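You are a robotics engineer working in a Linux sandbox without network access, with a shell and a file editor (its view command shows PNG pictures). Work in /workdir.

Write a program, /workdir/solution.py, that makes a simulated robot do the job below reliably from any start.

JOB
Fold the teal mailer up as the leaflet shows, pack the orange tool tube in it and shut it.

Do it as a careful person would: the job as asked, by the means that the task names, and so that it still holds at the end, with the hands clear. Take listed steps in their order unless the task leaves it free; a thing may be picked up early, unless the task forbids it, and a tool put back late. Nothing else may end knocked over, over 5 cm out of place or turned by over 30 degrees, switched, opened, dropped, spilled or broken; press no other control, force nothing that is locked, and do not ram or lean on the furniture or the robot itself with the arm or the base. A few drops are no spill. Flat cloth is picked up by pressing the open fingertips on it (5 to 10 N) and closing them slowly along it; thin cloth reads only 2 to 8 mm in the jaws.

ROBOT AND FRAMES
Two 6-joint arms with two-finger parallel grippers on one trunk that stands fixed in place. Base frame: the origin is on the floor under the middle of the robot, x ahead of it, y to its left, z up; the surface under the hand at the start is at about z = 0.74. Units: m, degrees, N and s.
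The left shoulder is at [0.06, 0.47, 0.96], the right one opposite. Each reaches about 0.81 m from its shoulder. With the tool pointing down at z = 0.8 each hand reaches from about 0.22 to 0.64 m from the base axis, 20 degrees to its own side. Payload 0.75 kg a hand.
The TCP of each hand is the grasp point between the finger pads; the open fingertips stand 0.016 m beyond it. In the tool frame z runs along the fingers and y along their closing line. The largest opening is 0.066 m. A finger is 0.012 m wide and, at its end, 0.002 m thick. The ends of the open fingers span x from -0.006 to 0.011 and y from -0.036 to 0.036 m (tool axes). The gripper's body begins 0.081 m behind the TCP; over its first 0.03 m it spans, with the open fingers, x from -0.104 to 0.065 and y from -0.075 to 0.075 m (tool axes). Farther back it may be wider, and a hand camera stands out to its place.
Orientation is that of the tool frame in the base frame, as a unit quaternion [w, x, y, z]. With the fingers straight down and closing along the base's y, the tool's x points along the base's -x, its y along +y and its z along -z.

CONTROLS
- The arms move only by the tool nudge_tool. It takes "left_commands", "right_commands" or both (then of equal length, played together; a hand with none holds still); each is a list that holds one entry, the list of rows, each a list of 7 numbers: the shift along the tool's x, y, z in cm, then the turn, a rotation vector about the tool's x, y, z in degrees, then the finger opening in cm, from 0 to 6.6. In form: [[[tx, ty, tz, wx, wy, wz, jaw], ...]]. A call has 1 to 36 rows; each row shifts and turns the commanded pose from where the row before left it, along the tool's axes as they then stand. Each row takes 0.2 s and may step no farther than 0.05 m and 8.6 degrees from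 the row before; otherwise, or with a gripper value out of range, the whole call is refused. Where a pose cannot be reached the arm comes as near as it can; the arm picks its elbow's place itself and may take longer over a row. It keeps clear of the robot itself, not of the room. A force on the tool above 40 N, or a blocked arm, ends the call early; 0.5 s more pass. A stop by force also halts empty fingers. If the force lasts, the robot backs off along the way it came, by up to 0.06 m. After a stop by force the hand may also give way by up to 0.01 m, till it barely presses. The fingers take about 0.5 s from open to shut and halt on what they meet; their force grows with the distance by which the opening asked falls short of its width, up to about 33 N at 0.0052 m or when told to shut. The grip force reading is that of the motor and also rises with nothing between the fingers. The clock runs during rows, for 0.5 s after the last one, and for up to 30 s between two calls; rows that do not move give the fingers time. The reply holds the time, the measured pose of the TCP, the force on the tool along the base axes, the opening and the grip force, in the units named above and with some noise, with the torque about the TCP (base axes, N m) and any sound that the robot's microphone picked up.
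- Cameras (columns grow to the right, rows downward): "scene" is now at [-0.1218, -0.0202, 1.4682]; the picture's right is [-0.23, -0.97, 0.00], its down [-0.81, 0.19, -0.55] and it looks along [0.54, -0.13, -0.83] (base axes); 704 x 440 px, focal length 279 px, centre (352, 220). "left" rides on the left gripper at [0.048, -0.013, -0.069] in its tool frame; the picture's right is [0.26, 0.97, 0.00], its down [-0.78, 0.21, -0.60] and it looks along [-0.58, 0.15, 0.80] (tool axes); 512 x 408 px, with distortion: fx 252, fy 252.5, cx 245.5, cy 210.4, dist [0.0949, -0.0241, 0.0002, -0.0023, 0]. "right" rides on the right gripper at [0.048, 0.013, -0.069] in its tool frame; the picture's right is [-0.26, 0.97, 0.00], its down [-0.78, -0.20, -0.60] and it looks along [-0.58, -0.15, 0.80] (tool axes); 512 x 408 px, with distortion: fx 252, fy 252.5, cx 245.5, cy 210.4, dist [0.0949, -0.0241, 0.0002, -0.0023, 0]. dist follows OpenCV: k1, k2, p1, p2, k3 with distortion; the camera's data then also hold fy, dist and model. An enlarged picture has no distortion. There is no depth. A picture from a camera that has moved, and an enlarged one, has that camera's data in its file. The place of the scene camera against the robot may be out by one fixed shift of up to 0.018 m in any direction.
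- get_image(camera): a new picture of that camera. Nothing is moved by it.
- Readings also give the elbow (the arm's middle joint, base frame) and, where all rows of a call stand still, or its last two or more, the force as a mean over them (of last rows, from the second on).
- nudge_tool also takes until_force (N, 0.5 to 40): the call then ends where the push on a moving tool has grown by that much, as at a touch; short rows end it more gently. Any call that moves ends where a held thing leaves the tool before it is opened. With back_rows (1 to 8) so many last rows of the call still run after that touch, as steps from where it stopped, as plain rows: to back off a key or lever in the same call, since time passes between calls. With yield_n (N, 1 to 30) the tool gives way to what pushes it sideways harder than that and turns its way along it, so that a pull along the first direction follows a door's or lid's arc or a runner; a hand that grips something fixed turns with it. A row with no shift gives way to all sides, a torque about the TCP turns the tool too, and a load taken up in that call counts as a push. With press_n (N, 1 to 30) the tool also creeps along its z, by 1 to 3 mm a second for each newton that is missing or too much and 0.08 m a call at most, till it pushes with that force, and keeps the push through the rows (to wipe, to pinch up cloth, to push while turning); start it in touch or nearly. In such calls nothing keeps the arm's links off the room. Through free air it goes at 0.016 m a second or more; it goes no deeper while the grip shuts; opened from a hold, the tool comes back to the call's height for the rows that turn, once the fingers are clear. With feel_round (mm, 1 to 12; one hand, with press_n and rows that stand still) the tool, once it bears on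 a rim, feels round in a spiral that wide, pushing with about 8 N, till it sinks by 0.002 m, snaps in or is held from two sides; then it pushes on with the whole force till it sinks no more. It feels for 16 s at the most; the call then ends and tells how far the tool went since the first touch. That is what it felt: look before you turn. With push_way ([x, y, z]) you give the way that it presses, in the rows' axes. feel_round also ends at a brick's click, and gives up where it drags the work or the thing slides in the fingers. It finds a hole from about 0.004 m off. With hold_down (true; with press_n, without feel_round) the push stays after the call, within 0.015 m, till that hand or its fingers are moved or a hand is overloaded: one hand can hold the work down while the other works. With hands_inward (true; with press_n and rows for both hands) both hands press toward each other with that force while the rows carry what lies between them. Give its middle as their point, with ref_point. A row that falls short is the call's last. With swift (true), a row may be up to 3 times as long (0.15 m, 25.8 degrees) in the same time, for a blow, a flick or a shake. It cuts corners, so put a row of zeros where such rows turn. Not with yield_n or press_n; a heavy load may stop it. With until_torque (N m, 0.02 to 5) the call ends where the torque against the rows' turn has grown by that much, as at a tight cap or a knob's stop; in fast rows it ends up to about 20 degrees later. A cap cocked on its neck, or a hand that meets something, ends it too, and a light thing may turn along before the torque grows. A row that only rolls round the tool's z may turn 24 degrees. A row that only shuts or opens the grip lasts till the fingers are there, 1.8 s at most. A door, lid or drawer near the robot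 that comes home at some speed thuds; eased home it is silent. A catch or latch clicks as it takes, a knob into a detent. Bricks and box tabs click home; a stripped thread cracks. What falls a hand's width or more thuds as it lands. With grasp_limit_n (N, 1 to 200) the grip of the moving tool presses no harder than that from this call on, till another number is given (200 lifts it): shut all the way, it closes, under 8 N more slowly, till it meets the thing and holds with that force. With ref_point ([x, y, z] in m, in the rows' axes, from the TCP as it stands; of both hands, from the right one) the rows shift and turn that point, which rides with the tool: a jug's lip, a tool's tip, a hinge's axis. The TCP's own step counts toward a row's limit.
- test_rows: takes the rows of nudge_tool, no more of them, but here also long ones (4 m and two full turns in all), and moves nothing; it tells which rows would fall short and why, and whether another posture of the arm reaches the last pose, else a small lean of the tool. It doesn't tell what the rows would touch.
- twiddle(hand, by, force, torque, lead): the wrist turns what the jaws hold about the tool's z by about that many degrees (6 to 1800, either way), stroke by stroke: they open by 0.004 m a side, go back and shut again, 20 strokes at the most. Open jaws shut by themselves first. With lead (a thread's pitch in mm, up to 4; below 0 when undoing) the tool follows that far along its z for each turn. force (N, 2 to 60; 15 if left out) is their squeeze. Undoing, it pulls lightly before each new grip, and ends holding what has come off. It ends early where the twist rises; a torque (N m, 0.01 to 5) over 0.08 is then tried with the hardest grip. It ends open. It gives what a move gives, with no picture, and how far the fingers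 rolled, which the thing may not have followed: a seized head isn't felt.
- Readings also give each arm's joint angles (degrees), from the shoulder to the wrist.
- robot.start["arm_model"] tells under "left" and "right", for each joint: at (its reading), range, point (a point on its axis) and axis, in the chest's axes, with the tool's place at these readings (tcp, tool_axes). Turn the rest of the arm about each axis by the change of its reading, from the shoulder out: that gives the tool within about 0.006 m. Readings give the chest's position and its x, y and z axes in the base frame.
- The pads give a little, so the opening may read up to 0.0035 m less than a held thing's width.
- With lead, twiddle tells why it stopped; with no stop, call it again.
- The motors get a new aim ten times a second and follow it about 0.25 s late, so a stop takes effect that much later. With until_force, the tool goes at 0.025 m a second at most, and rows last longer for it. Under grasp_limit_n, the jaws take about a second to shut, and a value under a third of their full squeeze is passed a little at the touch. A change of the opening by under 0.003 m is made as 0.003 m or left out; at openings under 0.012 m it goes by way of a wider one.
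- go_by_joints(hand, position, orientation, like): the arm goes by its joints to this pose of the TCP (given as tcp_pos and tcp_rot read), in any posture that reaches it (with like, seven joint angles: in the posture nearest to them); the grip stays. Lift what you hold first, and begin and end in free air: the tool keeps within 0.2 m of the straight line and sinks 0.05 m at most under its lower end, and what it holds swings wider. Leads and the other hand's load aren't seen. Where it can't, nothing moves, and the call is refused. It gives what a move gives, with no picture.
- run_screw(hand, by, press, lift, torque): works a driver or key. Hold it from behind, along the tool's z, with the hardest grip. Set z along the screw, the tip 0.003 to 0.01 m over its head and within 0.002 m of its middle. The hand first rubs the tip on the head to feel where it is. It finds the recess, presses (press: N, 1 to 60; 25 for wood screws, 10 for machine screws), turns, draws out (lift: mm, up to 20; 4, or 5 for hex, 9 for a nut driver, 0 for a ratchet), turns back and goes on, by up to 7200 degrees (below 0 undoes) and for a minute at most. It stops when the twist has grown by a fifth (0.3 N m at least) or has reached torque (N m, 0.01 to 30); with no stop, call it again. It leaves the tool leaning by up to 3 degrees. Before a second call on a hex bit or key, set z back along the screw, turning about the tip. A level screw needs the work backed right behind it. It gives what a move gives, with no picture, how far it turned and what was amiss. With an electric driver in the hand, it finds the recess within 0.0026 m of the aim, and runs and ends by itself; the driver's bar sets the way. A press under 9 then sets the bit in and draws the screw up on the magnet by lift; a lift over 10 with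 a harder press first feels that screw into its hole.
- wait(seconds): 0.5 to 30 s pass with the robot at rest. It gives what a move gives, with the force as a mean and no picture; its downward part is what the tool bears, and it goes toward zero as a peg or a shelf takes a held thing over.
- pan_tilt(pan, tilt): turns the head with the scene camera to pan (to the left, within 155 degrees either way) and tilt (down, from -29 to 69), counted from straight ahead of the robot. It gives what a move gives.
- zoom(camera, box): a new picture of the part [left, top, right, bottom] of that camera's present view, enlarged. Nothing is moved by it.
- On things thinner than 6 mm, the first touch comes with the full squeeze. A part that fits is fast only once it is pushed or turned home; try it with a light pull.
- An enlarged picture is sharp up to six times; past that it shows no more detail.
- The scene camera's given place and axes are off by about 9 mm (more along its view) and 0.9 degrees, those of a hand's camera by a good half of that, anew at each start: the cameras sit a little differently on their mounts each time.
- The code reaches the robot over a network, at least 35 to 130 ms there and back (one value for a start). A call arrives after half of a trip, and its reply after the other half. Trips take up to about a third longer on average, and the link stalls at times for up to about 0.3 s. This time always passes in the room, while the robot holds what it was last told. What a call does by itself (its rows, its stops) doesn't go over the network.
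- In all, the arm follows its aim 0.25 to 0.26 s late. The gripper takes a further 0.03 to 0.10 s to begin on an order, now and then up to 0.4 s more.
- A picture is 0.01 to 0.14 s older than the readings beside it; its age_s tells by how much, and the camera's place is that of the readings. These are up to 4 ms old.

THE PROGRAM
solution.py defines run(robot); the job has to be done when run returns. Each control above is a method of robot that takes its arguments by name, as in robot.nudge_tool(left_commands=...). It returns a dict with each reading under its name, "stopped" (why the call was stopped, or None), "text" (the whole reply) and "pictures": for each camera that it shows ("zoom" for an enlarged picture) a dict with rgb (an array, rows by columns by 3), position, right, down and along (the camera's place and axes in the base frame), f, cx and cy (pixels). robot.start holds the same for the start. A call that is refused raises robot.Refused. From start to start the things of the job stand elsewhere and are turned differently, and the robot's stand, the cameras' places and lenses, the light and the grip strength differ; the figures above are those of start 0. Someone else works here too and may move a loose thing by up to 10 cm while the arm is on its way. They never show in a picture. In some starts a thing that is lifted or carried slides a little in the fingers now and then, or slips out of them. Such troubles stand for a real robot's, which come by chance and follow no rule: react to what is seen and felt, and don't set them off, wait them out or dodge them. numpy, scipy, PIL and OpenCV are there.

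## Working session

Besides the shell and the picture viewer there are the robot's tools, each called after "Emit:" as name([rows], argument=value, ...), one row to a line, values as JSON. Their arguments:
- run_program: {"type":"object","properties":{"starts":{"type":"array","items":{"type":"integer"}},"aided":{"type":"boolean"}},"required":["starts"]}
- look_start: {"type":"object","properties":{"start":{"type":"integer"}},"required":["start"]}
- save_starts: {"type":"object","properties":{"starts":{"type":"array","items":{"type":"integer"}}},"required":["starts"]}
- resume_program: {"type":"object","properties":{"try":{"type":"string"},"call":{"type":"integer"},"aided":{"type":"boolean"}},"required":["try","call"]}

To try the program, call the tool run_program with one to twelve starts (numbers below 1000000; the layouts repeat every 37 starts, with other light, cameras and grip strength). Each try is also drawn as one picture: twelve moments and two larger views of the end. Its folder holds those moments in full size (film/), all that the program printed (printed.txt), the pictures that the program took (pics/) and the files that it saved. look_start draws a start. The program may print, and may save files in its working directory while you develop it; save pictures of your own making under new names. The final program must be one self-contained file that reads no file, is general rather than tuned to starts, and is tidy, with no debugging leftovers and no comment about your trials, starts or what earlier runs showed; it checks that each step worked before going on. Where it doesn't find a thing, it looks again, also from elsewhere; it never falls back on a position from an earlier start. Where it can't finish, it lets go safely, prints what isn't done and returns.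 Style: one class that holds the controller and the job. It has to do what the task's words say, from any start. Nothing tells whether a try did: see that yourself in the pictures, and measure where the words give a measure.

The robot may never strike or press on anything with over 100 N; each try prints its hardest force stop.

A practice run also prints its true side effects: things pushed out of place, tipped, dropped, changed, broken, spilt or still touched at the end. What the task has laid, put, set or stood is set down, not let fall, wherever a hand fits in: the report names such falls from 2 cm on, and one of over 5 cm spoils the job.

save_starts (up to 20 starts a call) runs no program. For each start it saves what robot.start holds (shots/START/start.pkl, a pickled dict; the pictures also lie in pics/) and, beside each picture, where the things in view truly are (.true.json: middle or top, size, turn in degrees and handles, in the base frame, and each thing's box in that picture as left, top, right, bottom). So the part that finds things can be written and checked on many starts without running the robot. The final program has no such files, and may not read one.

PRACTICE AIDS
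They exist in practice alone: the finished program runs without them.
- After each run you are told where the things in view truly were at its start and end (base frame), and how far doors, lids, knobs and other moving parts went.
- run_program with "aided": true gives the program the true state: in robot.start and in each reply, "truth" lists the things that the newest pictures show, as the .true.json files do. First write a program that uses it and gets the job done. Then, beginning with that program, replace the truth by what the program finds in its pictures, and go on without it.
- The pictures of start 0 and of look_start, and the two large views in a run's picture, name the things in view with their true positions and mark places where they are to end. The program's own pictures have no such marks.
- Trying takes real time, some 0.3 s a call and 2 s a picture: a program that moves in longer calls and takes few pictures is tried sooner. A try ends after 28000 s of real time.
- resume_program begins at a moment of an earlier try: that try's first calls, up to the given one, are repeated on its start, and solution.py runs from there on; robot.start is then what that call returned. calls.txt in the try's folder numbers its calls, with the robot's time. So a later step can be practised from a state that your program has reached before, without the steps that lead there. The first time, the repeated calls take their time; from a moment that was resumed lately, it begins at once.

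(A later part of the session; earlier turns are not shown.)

```bash
cd /workdir && ls && wc -l *.py && cat ctl.py
```

```text
__pycache__
cal.pkl
cal2.pkl
cal3.pkl
core.py
ctl.py
dev.py
flat.png
harness.py
kin.py
last.sh
m.png
m1.py
m2.py
mock.py
mont.py
o.txt
ops.py
pics
plot.py
runs
shots
solution.py
start0
t1.py
t10.py
t11.py
t12.py
t2.py
t3.py
t4.py
t5.py
t6.py
t7.py
t8.py
t9.py
views.pkl
vis.py
  124 core.py
  256 ctl.py
   72 dev.py
   93 harness.py
   31 kin.py
    8 m1.py
   10 m2.py
  135 mock.py
   14 mont.py
  264 ops.py
    5 plot.py
    9 solution.py
   29 t1.py
   10 t10.py
   32 t11.py
   11 t12.py
   25 t2.py
   39 t3.py
   16 t4.py
   38 t5.py
   12 t6.py
   16 t7.py
   15 t8.py
   17 t9.py
   59 vis.py
 1340 total
import numpy as np
from scipy.spatial.transform import Rotation

SIDE = {'left': 1, 'right': -1}
TABLE = 0.74
TIP = np.array([0.0047, 0, 0.016])           # middle of the fingertips, tool frame
SERVO = np.array([130, 220, 250, 35, 125, 10.])   # joint stiffness, N m / rad
MOST_TRIM = np.radians([4, 2.5, 2, 7, 2.5, 5])
Q_LOW = np.radians([-175, -104, 2, -175, -105, -175])
Q_HIGH = np.radians([175, 70, 178, 175, 126, 175])
UPRIGHT = np.array([0, 0.5, 1.3, 0, 20, 0])       # picks the posture with the wrist bent downward
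READ_SIGN = {'left': np.array([-1, 1, 1, -1, 1, -1]), 'right': np.ones(6)}
FLANGE = np.array([[0, 0, 1], [0, 1, 0], [-1, 0, 0.]])
X, Y, Z = np.eye(3)


def cos(deg):
    return np.cos(np.radians(deg))


def sin(deg):
    return np.sin(np.radians(deg))


def turn(axis, deg):
    return Rotation.from_rotvec(np.radians(deg) * np.asarray(axis, float)).as_matrix()


def rotvec(R):
    return Rotation.from_matrix(R).as_rotvec()


def lean(azimuth, tilt, roll=0):
    """A tool pointing down, rolled about the vertical, whose body then leans toward an azimuth."""
    return turn([-sin(azimuth), cos(azimuth), 0], tilt) @ turn(Z, roll) @ np.diag([-1., 1, -1])


def shoulder(hand):
    return np.array([0.06, 0.47 * SIDE[hand], 0.96])


def forward(hand, q):
    """TCP position and axes, and each joint's axis and a point on it."""
    d = np.degrees(q)
    waist = turn(Z, d[0])
    upper = waist @ turn(Y, d[1])
    fore = upper @ turn(Y, d[2] - 90)
    twist = fore @ turn(X, d[3])
    bend = twist @ turn(Y, d[4])
    elbow = shoulder(hand) + upper @ [0.06, 0, 0.3]
    wrist = elbow + 0.3 * fore[:, 0]
    axes = np.array([Z, upper[:, 1], fore[:, 1], fore[:, 0], twist[:, 1], bend[:, 0]])
    points = np.array([shoulder(hand), shoulder(hand), elbow, wrist, wrist, wrist])
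    return wrist + 0.2 * bend[:, 0], bend @ turn(X, d[5]) @ FLANGE, axes, points


def inverse(hand, p, R, near):
    """The joint angles nearest to `near` that put the TCP at p, R; None when out of reach."""
    w = p - 0.2 * R[:, 2] - shoulder(hand)
    a, b, d, crook = np.hypot(0.06, 0.3), 0.3, np.linalg.norm(w), np.arctan2(0.06, 0.3)
    if d >= a + b:
        return None
    q1 = np.arctan2(w[1], w[0])
    q2 = np.arctan2(np.hypot(w[0], w[1]), w[2]) - np.arccos((a * a + d * d - b * b) / (2 * a * d)) - crook
    q3 = np.pi - np.arccos((a * a + b * b - d * d) / (2 * a * b)) + crook
    N = (turn(Z, np.degrees(q1)) @ turn(Y, np.degrees(q2 + q3) - 90)).T @ R @ FLANGE.T
    q4, q5, q6 = np.arctan2(N[1, 0], -N[2, 0]), np.arccos(np.clip(N[0, 0], -1, 1)), np.arctan2(N[0, 1], N[0, 2])
    both = [np.array([q1, q2, q3, q4, q5, q6]),
            np.array([q1, q2, q3, q4 - np.copysign(np.pi, q4), -q5, q6 - np.copysign(np.pi, q6)])]
    return min(both, key=lambda q: np.abs(q - near).sum())


class Trouble(Exception):
    """A step went wrong."""


class Ctl:
    DROOP = 1

    def __init__(self, robot):
        self.robot, self.reply = robot, robot.start
        self.fault = {h: np.zeros(12) for h in SIDE}     # joint offsets, then shift and turn of the arm's foot
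        self.jaw = {h: 66. for h in SIDE}
        self.sent, self.goal, self.push, self.drift, self.trim = {}, {}, {}, {}, {}
        self.origin, self.axes = np.array([0.3, 0, TABLE]), np.eye(3)    # the mailer's frame
        self.end = 1      # -1 mirrors the waypoints from the back of the mailer to its front
        self.resync()

    # ------------------------------------------------------------------ arms

    def read(self, hand):
        w, x, y, z = self.reply[hand + '_tcp_rot']
        return np.array(self.reply[hand + '_tcp_pos']), Rotation.from_quat([x, y, z, w]).as_matrix()

    def joints(self, hand):
        q = np.radians(np.delete(self.reply[hand + '_joint angles'], 2)) * READ_SIGN[hand]
        fine = inverse(hand, *self.read(hand), q)
        return q if fine is None or np.abs(fine - q).max() > 0.02 else fine

    @staticmethod
    def true_tcp(hand, q, fault):
        p, R = forward(hand, q + fault[:6])[:2]
        foot = Rotation.from_rotvec(fault[9:12]).as_matrix()
        return shoulder(hand) + fault[6:9] + foot @ (p - shoulder(hand)), foot @ R

    def true_tip(self, hand):
        p, R = self.true_tcp(hand, self.joints(hand), self.fault[hand])
        return p + R @ TIP, R

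    def solve(self, hand, tip, R, near):
        """The joint readings at which the fingertips truly are at this pose."""
        fault = self.fault[hand]
        foot = Rotation.from_rotvec(fault[9:12]).as_matrix()
        q = inverse(hand, shoulder(hand) + foot.T @ (tip - R @ TIP - fault[6:9] - shoulder(hand)), foot.T @ R, near)
        if q is None or (q - fault[:6] < Q_LOW).any() or (q - fault[:6] > Q_HIGH).any():
            raise Trouble(f'the {hand} hand cannot reach {tip.round(3)}')
        return q - fault[:6]

    def resync(self):
        """Take the measured poses as the commanded ones, as the robot does after a stop."""
        for h in SIDE:
            self.sent[h] = self.read(h)
            self.goal[h] = (*self.true_tip(h), self.joints(h))
            self.push[h], self.drift[h], self.trim[h] = np.zeros(3), np.zeros(6), np.zeros(6)

    def command(self, hand):
        """The pose to ask for, so that the soft, rubbing joints end at the goal and push as wanted."""
        tip, _, q = self.goal[hand]
        _, R, axes, points = forward(hand, q)
        moment = 0.88 * (points[2] - points[0]) + 1.44 * (points[3] - points[0]) + 0.103 * R[:, 2] - 0.014 * R[:, 0]
        load = 9.81 * np.cross(axes[1], Z) @ moment
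        droop = np.array([-0.02, -0.175 * load, -0.35, 0.05, -0.17, -0.08])
        friction = self.drift[hand] * [0.14, 0.52 + 0.075 * load, 0.42, 0.17, 0.18, 0.15]
        give = np.cross(axes, tip - points) @ self.push[hand] / SERVO
        return forward(hand, q + self.trim[hand] + np.radians(self.DROOP * droop + friction) + give)[:2]

    def row(self, hand):
        (p0, R0), (p, R) = self.sent[hand], self.command(hand)
        step, twist = p - p0, np.degrees(rotvec(R0.T @ R))
        share = 1 / max(1, np.linalg.norm(step) / 0.049, np.linalg.norm(twist) / 8.5)
        self.sent[hand] = p0 + share * step, R0 @ turn(twist, share)
        return [float(a) for a in (*(100 * share * R0.T @ step), *(share * twist), self.jaw[hand] / 10)]

    def jump(self, hand, way, near=UPRIGHT):
        """Go by the joints; this also ties the commanded pose to a known one."""
        tip, R = way[:2]
        q = self.solve(hand, tip, R, near)
        self.drift[hand], self.push[hand], self.trim[hand] = np.sign(q - self.joints(hand)), np.zeros(3), np.zeros(6)
        self.goal[hand] = tip, R, q
        p, R = self.sent[hand] = self.command(hand)
        x, y, z, w = map(float, Rotation.from_matrix(R).as_quat())
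        like = np.insert(np.degrees(q) * READ_SIGN[hand], 2, 0)
        self.reply = self.robot.go_by_joints(hand=hand, position=[float(a) for a in p], orientation=[w, x, y, z],
                                             like=[float(a) for a in like])

    def plan(self, ways, speed, spin):
        """Cut each hand's way into steps of one row: (tip, R, joints, jaw, the leg's last jaw, push)."""
        legs = {}
        for h, way in ways.items():
            last, legs[h] = (*self.goal[h][:2], self.jaw[h], self.push[h]), []
            for point in way:
                twist = np.degrees(rotvec(last[1].T @ point[1]))
                need = max(5000 * np.linalg.norm(point[0] - last[0]) / speed, 5 * np.linalg.norm(twist) / spin,
                           np.linalg.norm(point[3] - last[3]) / 6, abs(point[2] - last[2]) / 22, 1)
                legs[h].append([last, point, twist, int(np.ceil(need - 1e-6))])
                last = point
        if len({len(leg) for leg in legs.values()}) == 1:
            for together in zip(*legs.values()):
                count = max(leg[3] for leg in together)
                for leg in together:
                    leg[3] = count
        steps = {h: [] for h in legs}
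        for h in legs:
            q = self.goal[h][2]
            for a, b, twist, count in legs[h]:
                for k in np.arange(1, count + 1) / count:
                    tip, R = a[0] + (b[0] - a[0]) * k, a[1] @ turn(twist, k)
                    q = self.solve(h, tip, R, q)
                    steps[h].append((tip, R, q, a[2] + (b[2] - a[2]) * k, b[2], a[3] + (b[3] - a[3]) * k))
        return steps

    def move(self, ways, speed=150, hold=0, spin=33, trim=None, **options):
        """Lead the hands through their lists of waypoints, in step where the lists are equally long.

        With trim, that share of the present error is added to what the hands lean against a load; else that fades."""
        steps = self.plan(ways, speed, spin)
        total = max(map(len, steps.values())) + hold
        trims = {h: (self.trim[h], np.zeros(6) if trim is None else
                     np.clip(self.trim[h] + trim * (self.goal[h][2] - self.joints(h)), -MOST_TRIM, MOST_TRIM)) for h in steps}
        first = 0
        while first < total:
            rows = {h: [] for h in steps}
            for h in steps:
                for i in range(first, min(first + 36, total)):
                    tip, R, q, jaw, last_jaw, self.push[h] = steps[h][min(i, len(steps[h]) - 1)]
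                    self.drift[h] = np.clip(self.drift[h] + (q - self.goal[h][2]) / 0.002, -1, 1)
                    self.trim[h] = trims[h][0] + (trims[h][1] - trims[h][0]) * min(1, (i + 1) / min(len(steps[h]), 4))
                    self.goal[h] = tip, R, q
                    if abs(jaw - last_jaw) < 3.5 or jaw < 12 and last_jaw < self.jaw[h]:
                        self.jaw[h] = last_jaw
                    elif abs(jaw - self.jaw[h]) > 3.5 and jaw >= 12:
                        self.jaw[h] = jaw
                    rows[h].append(self.row(h))
            self.reply = self.robot.nudge_tool(**{h + '_commands': [r] for h, r in rows.items()}, **options)
            stop = self.reply['stopped']
            if not stop:
                first += 36
            elif 'left the tool' in stop:      # card that springs off a finger counts as a lost hold: go on from there
                first += int(stop.split()[3]) - 1
                total = max(total, first + 2)
                for h in SIDE:
                    self.sent[h] = self.read(h)
                    steps.setdefault(h, [(*self.goal[h], self.jaw[h], self.jaw[h], self.push[h])])
                    trims.setdefault(h, (self.trim[h], self.trim[h]))
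            else:
                self.resync()
                raise Trouble(stop)

    def stay(self, hand):
        return *self.goal[hand][:2], self.jaw[hand], self.push[hand]

    def miss(self, hand):
        return 1000 * np.linalg.norm(self.true_tip(hand)[0] - self.goal[hand][0])

    def shortfall(self, hand, way):
        """The force along a direction that would make up for what the fingertips lag that way."""
        tip, _, q = self.goal[hand]
        _, _, axes, points = forward(hand, q)
        return way @ (tip - self.true_tip(hand)[0]) / ((np.cross(axes, tip - points) @ way) ** 2 / SERVO).sum()

    def follow(self, hand, way, speed=40, rounds=3):
        """Follow waypoints one call at a time, making up for what the load bends the arm."""
        for point in way:
            self.move({hand: [point]}, speed, 1, 25, trim=0.8)
        for _ in range(rounds):
            if self.miss(hand) > 1.5:
                self.move({hand: [self.stay(hand)]}, hold=1, trim=0.8)

    # ------------------------------------------------------ the mailer's frame

    def at(self, hand, p, R, jaw=0, push=(0, 0, 0), finger=0):
        """A waypoint in the mailer's frame (mm), written for the left hand and mirrored for the right.

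        p is where the middle of the fingertips goes, or with finger = +-1 the tip on that side of the tool's y."""
        frame = self.frame(hand)
        p = np.array(p, float) - R[:, 1] * finger * (jaw / 2 + 1.5)
        return self.origin + frame @ p / 1000, frame @ R * [1, self.end * SIDE[hand], 1], jaw, frame @ push

    def frame(self, hand):
        return self.axes * [self.end, SIDE[hand], 1]

    def where(self, hand, finger=0):
        """The measured place of a fingertip, in the terms of at()."""
        tip, R = self.true_tip(hand)
        tip = tip + R[:, 1] * finger * self.end * SIDE[hand] * (self.reply[hand + '_grip_width'] / 2 + 0.0015)
        return 1000 * (tip - self.origin) @ self.frame(hand)
```

```bash
cd /workdir && cat ops.py
```

```text
from ctl import *
OTHER = {'left': 'right', 'right': 'left'}
DOWN = lean(0, 0)
class Ops(Ctl):
    def base(self, hand, p, R, jaw=0):
        flip = np.diag([1., SIDE[hand], 1])
        return flip @ p + TABLE * Z, flip @ R @ flip, jaw, np.zeros(3)

    def home(self, hand, q):
        """The hand's resting place out at its own side, with the wrist as in these joint angles."""
        p, R = self.true_tcp(hand, np.r_[np.radians([-15 * SIDE[hand], -5, 112]), q[3:]], self.fault[hand])
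        return p + R @ TIP, R, self.jaw[hand], np.zeros(3)

    def rise(self, hand, mm, jaw=None):
        tip, R, _ = self.goal[hand]
        return tip + Z * mm / 1000, R, self.jaw[hand] if jaw is None else jaw, np.zeros(3)

    def reach(self, ways, speed=150, near=UPRIGHT):
        """Take up each hand's posture out at its own side, then bring it in along its way."""
        for h, way in ways.items():
            q = self.solve(h, *way[-1][:2], near)
            for point in way[::-1]:
                q = self.solve(h, *point[:2], q)
            self.jump(h, self.home(h, q), q)
        self.move(ways, speed, 1)

    def leave(self, *hands, up=70):
        ways = {h: [self.rise(h, up), self.home(h, self.goal[h][2])] for h in hands}
        self.move(ways)

    def hold_down(self, spots, force=16, over=90, near=UPRIGHT):
        """Set closed fingertips on the card and press it to the table."""
        self.reach({h: [self.at(h, (*p, over), R), self.at(h, (*p, 14), R)] for h, (p, R) in spots.items()}, near=near)
        self.move({h: [self.at(h, (*p, 3), R), self.at(h, (*p, 3), R, 0, -force * Z)] for h, (p, R) in spots.items()}, 30, 2)

    def let_go(self, *hands):
        self.move({h: [self.rise(h, 1), self.rise(h, 10)] for h in hands}, 40)
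        self.leave(*hands)

    def slide(self, x, y, heading, spot, R):
        self.hold_down({h: (spot, R) for h in SIDE}, 7)
        start, yaw = self.origin, np.degrees(rotvec(self.axes)[2])
        ways = {h: [] for h in SIDE}
        for k in np.linspace(0, 1, 7)[1:]:
            self.origin, self.axes = start + k * (np.array([x, y, TABLE]) - start), turn(Z, yaw + k * (heading - yaw))
            for h in SIDE:
                ways[h].append(self.at(h, (*spot, 3), R, 0, -7 * Z))
        self.move(ways, 50, 2)
        for _ in range(3):
            self.note('slid', *self.where('left'), *self.where('right'))
            if max(map(self.miss, SIDE)) < 4:
                break
            self.move({h: [self.stay(h)] for h in SIDE}, hold=2, trim=0.9)
        self.let_go(*SIDE)

    def pry(self, hand, hinge, out, length, top, R, near=UPRIGHT):
        """Push the lower finger against a flat panel's cut edge and carry that edge up by friction."""
        o, hinge = np.array([cos(out), sin(out), 0]), np.array([*hinge, 0.])
        finger = np.sign(R[:, 1] @ o)

        def spot(r, z, inward=0, down=0):
            return self.at(hand, hinge + o * r + Z * z, R, 66, -o * inward - Z * down, finger)

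        def felt():
            p = self.where(hand, finger)
            return (p - hinge) @ o, p[2]

        self.reach({hand: [spot(length + 10, 80), spot(length + 9, 10)]}, near=near)
        self.move({hand: [spot(length + 7, 2), spot(length + 6, -2, 0, 3)]}, 30, 2)
        _, z = felt()
        self.move({hand: [spot(length - 1.5, z - 0.8, 4, 1), spot(length - 1.5, z - 0.8, 9)]}, 20, 2)
        r = felt()[0] - 1.5
        self.note('pry', z, r + 1.5 - length)
        arc = [(a, np.interp(a, [20, 50], [9, 3])) for a in (4, 9, 14, 20, *np.linspace(28, top, 4))]
        self.move({hand: [spot(r * cos(a) + 1.5 * sin(a), z + 1.5 + r * sin(a) - 1.5 * cos(a), f * cos(a), f * sin(a))
                          for a, f in arc]}, 30, 5)
        self.move({hand: [spot((r + 12) * cos(top), (r + 12) * sin(top)), spot(length + 15, 25)]}, 80)

    def fork(self, hand, wall, r, v, behind, jaw=66, push=(0, 0, 0), lag=0):
        """The outer fingertip behind the wall at that angle, the hand reaching in from the side."""
        rise, swing = (np.interp(wall, (0, 20, 45, 75, 115, 140), row) for row in (
            (34, 28, 10, 0, 0, -5), (0, 3, 22, 30, 31, 32)))
        F = turn(-Y, wall)
        R = turn(-Y, wall - lag) @ turn(X, rise) @ turn(Z, -swing) @ lean(90, 90)
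        return self.at(hand, np.array([56.5, 0, 1.5]) + F @ [r, v, -behind], R, jaw, F @ push, finger=1)

    def raise_wall(self, hand):
        holder = OTHER[hand]
        self.hold_down({holder: ((-10, 10), lean(0, 0, -165)) if self.end > 0 else ((-4, 14), lean(0, 3, -15))})
        self.pry(hand, (78, 90.5), 90, 53.5, 36, lean(90, 15))
        self.note('ear', shot=1)
        way = lambda a, v, behind=2, r=42: self.fork(hand, a, r, v, behind, lag=min(a / 4, 5 + max(a - 45, 0) / 4))
        self.leave(hand, up=30)
        self.reach({hand: [way(0, 200, -60, 38), way(0, 165, -14, 38)]}, near=-UPRIGHT)
        self.move({hand: [way(0, 145, -5, 38), way(0, 120, -2, 38), way(0, 89, -1, 38)]}, 50, 1)
        self.note('under', *self.where(hand, 1), shot=1)
        self.move({hand: [way(a, 88, r=38) for a in (10, 20, 30, 42)]}, 25, 3)
        self.note('up', *self.where(hand, 1), shot=1)
        self.move({hand: [way(20, 92), way(9, 96), way(9, 76)]}, 30, 1)
        self.note('in', *self.where(hand, 1), shot=1)
        self.follow(hand, [way(a, 77) for a in (25, 40, 55, 70, 85)], rounds=2)
        self.note('arc', *self.where(hand, 1), shot=1)
        self.reply = self.robot.wait(seconds=5)
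        self.move({hand: [way(a, 77) for a in (70, 55, 45)] + [way(45, 77, 10), way(45, 165, 0, 70)]}, 60)
        self.leave(hand)
        self.let_go(holder)
        self.note('end', shot=1)

    def take_wall(self, hand, rest):
        self.reach({hand: [self.fork(hand, rest, 110, 200, 21, 40, lag=-5), self.fork(hand, rest, 75, 150, 21, 40, lag=-5)]}, near=-UPRIGHT)
        self.move({hand: [self.fork(hand, rest, 43, 77, 16, 40, lag=-5), self.fork(hand, rest, 43, 77, 1.5, 0, lag=-5)]}, 60, 3)
        self.note('grip', *self.where(hand), 1000 * self.reply[hand + '_grip_width'], shot=1)

    def drag(self, hand, x, y, heading, lift=0.002):
        """Pull the mailer over the table by what the hand holds or presses on."""
        tip, R, _ = self.goal[hand]
        start, axes, way = self.origin, self.axes, []
        yaw = np.degrees(rotvec(axes)[2])
        for k in np.linspace(0, 1, 5)[1:]:
            self.origin, self.axes = start + k * (np.array([x, y, TABLE]) - start), turn(Z, yaw + k * (heading - yaw))
            way.append((self.origin + self.axes @ axes.T @ (tip - start) + lift * Z, self.axes @ axes.T @ R, 0, self.push[hand]))
        self.move({hand: way}, 70, 1)
        self.note('dragged', *self.where(hand), shot=1)

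    def tip_wall(self, hand, rest):
        """Lead the gripped wall past the upright; the push toward its crease keeps the floor on the table."""
        def way(a):
            down, lag, drive = (np.interp(a, (55, 80, 100, 140), row) for row in ((2, 18, 20, 10), (-8, -8, -4, 8), (1, 4, 6, 10)))
            return self.fork(hand, a, 43, 77, 1.5, 0, (-down, 0, drive), lag)
        self.move({hand: [way(a) for a in np.linspace(rest, 135, 7)[1:]]}, 20, 1, 20)
        self.note('tipped', *self.where(hand), shot=1)

    def press_wall(self, hand, top=157):
        """Take the tipped wall over from the other hand and press it far enough that it springs back to upright."""
        def way(a, force=0, gap=0):
            return self.at(hand, np.array([56.5, 0, 1.5]) + turn(-Y, a) @ [43, 5, -2 - gap], R, 0, -force * Z)

        other, R, force = OTHER[hand], lean(65, 20), 15
        self.reach({hand: [self.at(hand, (50, 170, 150), R), self.at(hand, (45, 5, 80), R), way(133, 0, 14)]})
        self.move({hand: [way(134), way(137, force)]}, 30, 1)
        self.move({other: [self.fork(other, 135, 43, 77, 8, 16, lag=7), self.fork(other, 135, 85, 155, 8, 16, lag=7)]}, 80)
        self.leave(other, up=30)
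        self.note('handed', *self.where(hand), shot=1)
        self.move({hand: [way(147, force), way(top, force)]}, 25, 2)
        for _ in range(4):
            high = self.where(hand)[2] - 1.5 - 43 * sin(top) + 2 * cos(top)
            self.note('pressed', force, high, *self.where(hand), shot=1)
            if high < 1.2:
                break
            force = min(force + 1.5 * high, 26)
            self.move({hand: [way(top, force)]}, hold=2)
        self.reply = self.robot.wait(seconds=6)
        self.move({hand: [way(140, 6), way(120, 2), way(100), way(85), way(80, 0, 10)]}, 30)
        self.note('back', *self.where(hand), shot=1)
        self.move({hand: [self.at(hand, (85, 60, 70), R), self.at(hand, (85, 190, 130), R)]})
        self.leave(hand, up=10)
        self.note('end', shot=1)

    def hold_floor(self, hand):
        self.end = 1
        self.hold_down({hand: ((-7, 22), lean(116, 33, 86))})

    def fold_ear(self, hand, ease=True):
        """Sweep the ear inward with one finger, low down so that its wall stays put, then pinch it to the wall."""
        def way(n, v, jaw, r=17, wall=84, push=(0, 0, 0), finger=-1):
            F = turn(-Y, wall)
            R = turn(-Y, 84) @ turn(Z, -41) @ lean(90, 90)
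            return self.at(hand, np.array([56.5, 0, 1.5]) + F @ [r, v, n], R, jaw, F @ push, finger)

        self.reach({hand: [way(20, 200, 0, 130), way(20, 140, 0, 90)]}, near=-UPRIGHT)
        if ease:
            self.move({hand: [way(18, 74, 0, 40)]}, 80)
            self.move({hand: [way(2, 74, 0, 40, 72, (0, 0, -3))]}, 40, 2)
            self.note('eased', shot=1)
            self.move({hand: [way(12, 74, 0, 40), way(12, 150, 0, 90)]}, 80)
        self.move({hand: [way(0, 180, 0, 80), way(-34, 170, 0, 55), way(-34, 128, 0)]}, 100, 1)
        self.note('behind', *self.where(hand, -1), shot=1)
        for a in ((-16, 134, 0), (4, 134, 14), (19, 129, 30), (30, 117, 42), (33, 101, 46, 20), (30, 86, 44, 23), (22, 74, 36, 25)):
            self.move({hand: [way(*a)]}, 35, 1)
            self.note('sw', shot=1)
        self.move({hand: [way(3, 74, 0, 25, 91, (0, -3, 0))]}, hold=3)
        self.note('pinched', *self.where(hand), 1000 * self.reply[hand + '_grip_width'], shot=1)
        self.move({hand: [way(22, 74, 36, 25, 91), way(26, 100, 36, 25, 91), way(24, 160, 36, 80)]}, 60)
        self.leave(hand, up=30)
        self.note('end', shot=1)

    def plumb_wall(self, hand):
        """Push the wall in until its ears stand on the floor; the crease's friction keeps it there."""
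        R = turn(-Y, 80) @ turn(Z, -33) @ lean(90, 90)

        def way(wall, v, r=42, push=0):
            F = turn(-Y, wall)
            return self.at(hand, np.array([56.5, 0, 1.5]) + F @ [r, v, -3], R, 0, F @ Z * push)

        self.reach({hand: [way(68, 200, 110), way(62, 150, 65)]}, near=-UPRIGHT)
        self.move({hand: [way(60, 74)]}, 80)
        self.move({hand: [way(93, 74, push=4)]}, 30, 3)
        self.note('pushed', *self.where(hand), shot=1)
        self.move({hand: [way(76, 74)]}, 12)
        self.move({hand: [way(70, 150, 65)]}, 80)
        self.leave(hand, up=30)
        self.note('plumb', shot=1)

    @staticmethod
    def astride(tilt, pitch=8):
        """The tool across a side wall, leaning outward, its camera bracket toward the front."""
        return lean(90, tilt) @ turn(Y, pitch) @ turn(Z, 180)

    def roller(self, hand, outer, bend, r, push, s=42, tilt=None, jaw=None, u=-26):
        """One fingertip on the side flap's last panel and the other behind its outer wall, at these crease angles."""
        way = lambda a: np.array([0, cos(a), sin(a)])
        hinge = np.array([u, 93.5, 1.5])
        inner = hinge + 53.5 * way(outer) + 7 * way(outer + bend / 2) + s * way(outer + bend) - 2 * way(outer + bend + 90)
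        if tilt is None:
            span = inner - (hinge + r * way(outer) - 2 * way(outer + 90))
            tilt, jaw = np.degrees(np.arctan2(span[2], -span[1])), np.linalg.norm(span) - 1.5
        return self.at(hand, inner, self.astride(max(tilt, 4), 10), jaw, (0, *push), finger=1)

    def raise_side(self, hand):
        self.pry(hand, (0, 150), 90, 56.5, 55, self.astride(15, 0), -UPRIGHT)
        self.note('pried', shot=1)
        flat = lambda v, z: self.at(hand, (-10, v, z), self.astride(57, 0), 66, finger=-1)

        def way(a, tilt, gap=0, r=42):
            p = np.array([-10, 93.5, 1.5]) + turn(X, a) @ [0, r, -2.5 - gap]
            return self.at(hand, p, self.astride(tilt, 0), 66, finger=-1)

        self.move({hand: [flat(235, 40), flat(222, 6)]}, 80)
        self.move({hand: [flat(205, 3), flat(190, 4), flat(170, 10), flat(150, 14), flat(135, 14)]}, 40, 1)
        self.move({hand: [way(45, 50), way(65, 44), way(84, 36)]}, 40, 5)
        self.note('up', *self.where(hand, -1), shot=1)
        self.move({hand: [way(60, 40), way(40, 44), way(40, 44, 6), way(40, 50, 18, 125)]}, 80)
        self.note('free', shot=1)

    def roll_side(self, hand):
        way = lambda *a, **k: self.roller(hand, *a, **k)
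        self.move({hand: [way(25, 16, 0, (0, 0), s=75, tilt=60, jaw=50), way(31, 16, 0, (0, 0), s=40, tilt=64, jaw=50)]}, 80)
        self.note('before', shot=1)
        for a in ((58, 28, 0, (-2, 0)), (74, 48, 0, (-3, -1))):
            self.move({hand: [way(*a, s=40, tilt=64, jaw=52)]}, 40, 1, 20)
            self.note('roll', *a[:2], *self.where(hand, 1), shot=1)
        for a in ((85, 75, 44, (-5, -2)), (87, 110, 38, (-5, -4)), (87, 140, 25, (-5, -6)), (88, 160, 17, (-5, -7))):
            self.move({hand: [way(*a)]}, 30, 1, 20)
            self.note('roll', *a[:2], *self.where(hand, 1), shot=1)
        self.move({hand: [self.at(hand, (-26, 90, 14), self.astride(4, 10), 0, (0, -3, -6))]}, 30, 3)
        self.note('pinch', *self.where(hand), 1000 * self.reply[hand + '_grip_width'], shot=1)
        print([l for l in self.reply['text'].split('\n') if not l.startswith(('left','right','chest','head','t:'))])

    def lift_tube(self, hand, centre, heading):
        """Take the tube across its middle from above; heading is that of its long axis."""
        R = lean(0, 0, heading)
        spot = lambda z, jaw: (np.array([*centre[:2], TABLE + z / 1000]), R, jaw, 0 * Z)
        self.reach({hand: [spot(110, 55), spot(40, 55)]})
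        self.move({hand: [spot(7, 55)]}, 60, 1)
        self.move({hand: [spot(7, 0)]}, hold=4)
        self.note('tube', 1000 * self.reply[hand + '_grip_width'])
        self.move({hand: [spot(100, 0)]}, 100)

    def park_tube(self, hand, x, y):
        spot = lambda z, jaw: (np.array([x, y, TABLE + z / 1000]), DOWN, jaw, 0 * Z)
        self.move({hand: [spot(100, 0), spot(20, 0)]})
        self.move({hand: [spot(6, 0)]}, 40, 2)
        self.move({hand: [spot(6, 45)]}, hold=2)
        self.leave(hand)
```

```bash
cd /workdir && cat harness.py && cat m1.py && cat solution.py
```

```text
import sys,pickle,importlib; sys.path.insert(0,'/workdir')
import numpy as np
from ops import *
import ops
from dev import zoomat
np.set_printoptions(precision=3,suppress=True,linewidth=200)
ab=lambda k:''.join(w[0] for w in k.split())
class Dev(Ops):
    mock=False; qh=None; quiet=False; half=55; aim=(20,0,50)
    def truth(s,r): return {t['name'].replace('teal mailer ',''):t for t in r.get('truth',[])}
    def take(s,T):
        s.ang=getattr(s,'ang',{}); s.ang.update({k:t['now'] for k,t in T.items() if 'now' in t and (s.mock or 'teal' not in k)})
    def snap(s,aim=None,half=None):
        return s.truth(s.robot.reply() if s.mock else zoomat(s.robot,s.origin+s.axes@np.array(aim or s.aim)/1000,half or s.half,s.cam))
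    def measure(s):
        T=s.snap(); s.take(T); t=T.get('teal mailer')
        if t: s.origin=np.array([*t['centre'][:2],0.74]); s.axes=turn(Z,t['yaw']+90)
        return T
    def peek(s,key,aim,half=12):
        T=s.snap(aim,half); s.take(T); print('peek',' '.join(f"{ab(k)}={x['now']:.0f}" for k,x in sorted(T.items()) if 'now' in x)); return s.ang[key]
    def note(s,tag,*a,shot=0,aim=None,half=None,**view):
        if s.quiet: return
        t=f"{tag} {' '.join(f'{x:.1f}' for x in a)}"
        if shot or s.mock:
            T=s.snap(aim,half); m=T.get('teal mailer')
            t+=' | '+' '.join(f"{ab(k)}={x['now']:.0f}" for k,x in sorted(T.items()) if abs(x.get('now',0))>0.5)
            if m: t+=f" | M{(1000*s.axes.T@(np.array(m['centre'])-s.origin)-[0,0,1.5]).round().astype(int)} {m['yaw']+90-np.degrees(rotvec(s.axes)[2]):.0f} t{m['tilt']}"
        for h in SIDE:
            e=1000*s.axes.T@(s.true_tip(h)[0]-s.goal[h][0])
            if np.linalg.norm(e)>2.5: t+=f' {h[0]}err{e.round().astype(int)}'
            if abs(s.trim[h]).max()>0.005: t+=f" {h[0]}F{(s.axes.T@s.reply[h+'_contact_force']).round().astype(int)}"
        if s.mock:
            t+=' '+s.robot.report()+(' '+str(np.degrees(s.goal[s.qh][2]).round().astype(int)) if s.qh else '')
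            if shot: s.robot.shot(tag,**{**s.view,**view})
        print(t)
    def save(s,name):
        d=dict(s.__dict__); d.pop('robot'); pickle.dump(d,open(name+'.pkl','wb')); print('SAVE',name,s.reply['t'])
    @classmethod
    def load(k,robot,path):
        s=k.__new__(k); s.__dict__.update(pickle.load(open(path,'rb'))); s.robot=robot; return s
def setcal(s,st):
    C=pickle.load(open('/workdir/cal3.pkl','rb')); s.fault={h:np.r_[C[st,h][:6],C[st,h][12:]] for h in SIDE}
def real(robot,st=18):
    s=Dev(robot); s.cam=robot.start['pictures']['scene']; setcal(s,st); s.resync()
    for h in('right','left'): s.jump(h,s.home(h,np.radians([0,0,0,0,70,0])))
    s.measure(); return s
def mocked(view={},**kw):
    import mock
    r=mock.Mock(**kw); Dev.mock=True; Dev.DROOP=0; s=Dev(r); s.view=view
    for h in SIDE: s.jump(h,s.home(h,np.radians([0,0,0,0,70,0])))
    s.measure(); return s
def clearance(s,h,way,ang={},skip=(),near=None,other=True):
    """least gap (mm) of the hand at a waypoint to the things of the surrogate"""
    import mujoco
    r=s.robot; m=r.m
    if not hasattr(r,'d2'): r.d2=mujoco.MjData(m)
    d=r.d2; d.qpos[:]=r.d.qpos
    try: q=s.solve(h,way[0],way[1],np.array([0,.5,1.3,0,1.5,0]) if near is None else near)
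    except Trouble: return -99,'reach',None
    d.qpos[r.ai[h]:r.ai[h]+8]=[*q,way[2]/2000,way[2]/2000]
    for n,i in zip(r.N,r.qa):
        for k in(n,n.split(' ',1)[-1]):
            if k in ang: d.qpos[i]=np.radians(ang[k])
    mujoco.mj_kinematics(m,d); best=(40,'')
    for g in r.G[h]:
        for o in r.O+(r.G[OTHER[h]] if other else []):
            if 'finger' in r.names[g] and r.names[o] in skip: continue
            if r.names[o]!='table' and np.linalg.norm(d.geom_xpos[g]-d.geom_xpos[o])>m.geom_rbound[g]+m.geom_rbound[o]+0.04: continue
            e=1000*mujoco.mj_geomDistance(m,d,g,o,0.04,None)
            if 'finger' in r.names[g]: e=e*3+6
            if e<best[0] and e not in(0,6): best=(e,r.names[g].split()[1]+'|'+r.names[o])
    return round(best[0]),best[1],np.degrees(q).round().astype(int)
def search(s,h,cases,azs,tilts,rolls,jaw=0,finger=0,n=6,skip=('floor',),other=False):
    res=[]
    for az in azs:
      for tilt in tilts:
        for roll in rolls:
            c=min((clearance(s,h,s.at(h,p,lean(az,tilt,roll),jaw,finger=finger),ang,skip,other=other) for p,ang in cases),key=lambda c:c[0])
            if c[2] is not None and abs(c[2][[3,5]]).max()<160 and abs(c[2][4])>20 and c[2][2]>45: res.append((c[0],az,tilt,roll,c[1],c[2]))
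    res.sort(key=lambda r:-r[0])
    for r in res[:n]: print('  ',*r)
def best(s,h,cases,x0,jaw=0,finger=0,skip=('floor','table'),flip=False,n=250,sig=(12,4,15),other=False,q5=18):
    """local random search of (az,tilt,roll)"""
    rng=np.random.default_rng(0); near=np.array([0,.5,1.3,0,-20 if flip else 20,0])
    def f(x):
        c=min((clearance(s,h,s.at(h,p,lean(*x),jaw,finger=finger),ang,skip,near,other) for p,ang in cases),key=lambda c:c[0])
        if c[2] is None: return (-99,'',None)
        return (c[0]-max(0,abs(c[2][[3,5]]).max()-155)-2*max(0,q5-abs(c[2][4])),*c[1:])
    x=np.array(x0,float); b=f(x)
    for i in range(n):
        y=(x+rng.normal(size=3)*sig*rng.choice([.3,1,2])).round(); c=f(y)
        if c[0]>=b[0]: x,b=y,c
    print('  ',b[0],x.astype(int),*b[1:]); return x
from harness import *
import sys
s=mocked(dict(az=262,el=15,half=0.24,at=(0.40,0.0,0.85)),x=0.385,y=0,yaw=0,tube=(.3,.6,0),ang={'back wall':86,'front wall':86,'back ear':-19,'front ear':-19}); s.robot.m.geom('leaflet').pos[0]=0.595
r=s.robot
for n in('back wall','front wall'): r.d.qpos[r.qa[r.N.index(n)]]=np.radians(91)
try:
    s.hold_floor('right'); s.measure(); s.fold_ear('left'); s.end=-1; s.fold_ear('left')
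except Trouble as e: print(e)
import sys; sys.path.insert(0,'/workdir')
from harness import *
def run(robot):
    s=real(robot); s.quiet=True
    t=s.snap((200,150,0),40)['orange tool tube']
    s.lift_tube('left',t['centre'],t['yaw']); s.park_tube('left',0.48,0.31)
    s.slide(0.29,0,0,(0,115),DOWN); s.measure()
    s.raise_wall('left'); s.measure(); s.save('a'); s.quiet=False; s.half=45; s.aim=(20,0,30)
    s.take_wall('left',47); s.drag('left',0.36,0,0); s.tip_wall('left',47); s.save('b'); s.press_wall('right'); s.save('c')
```

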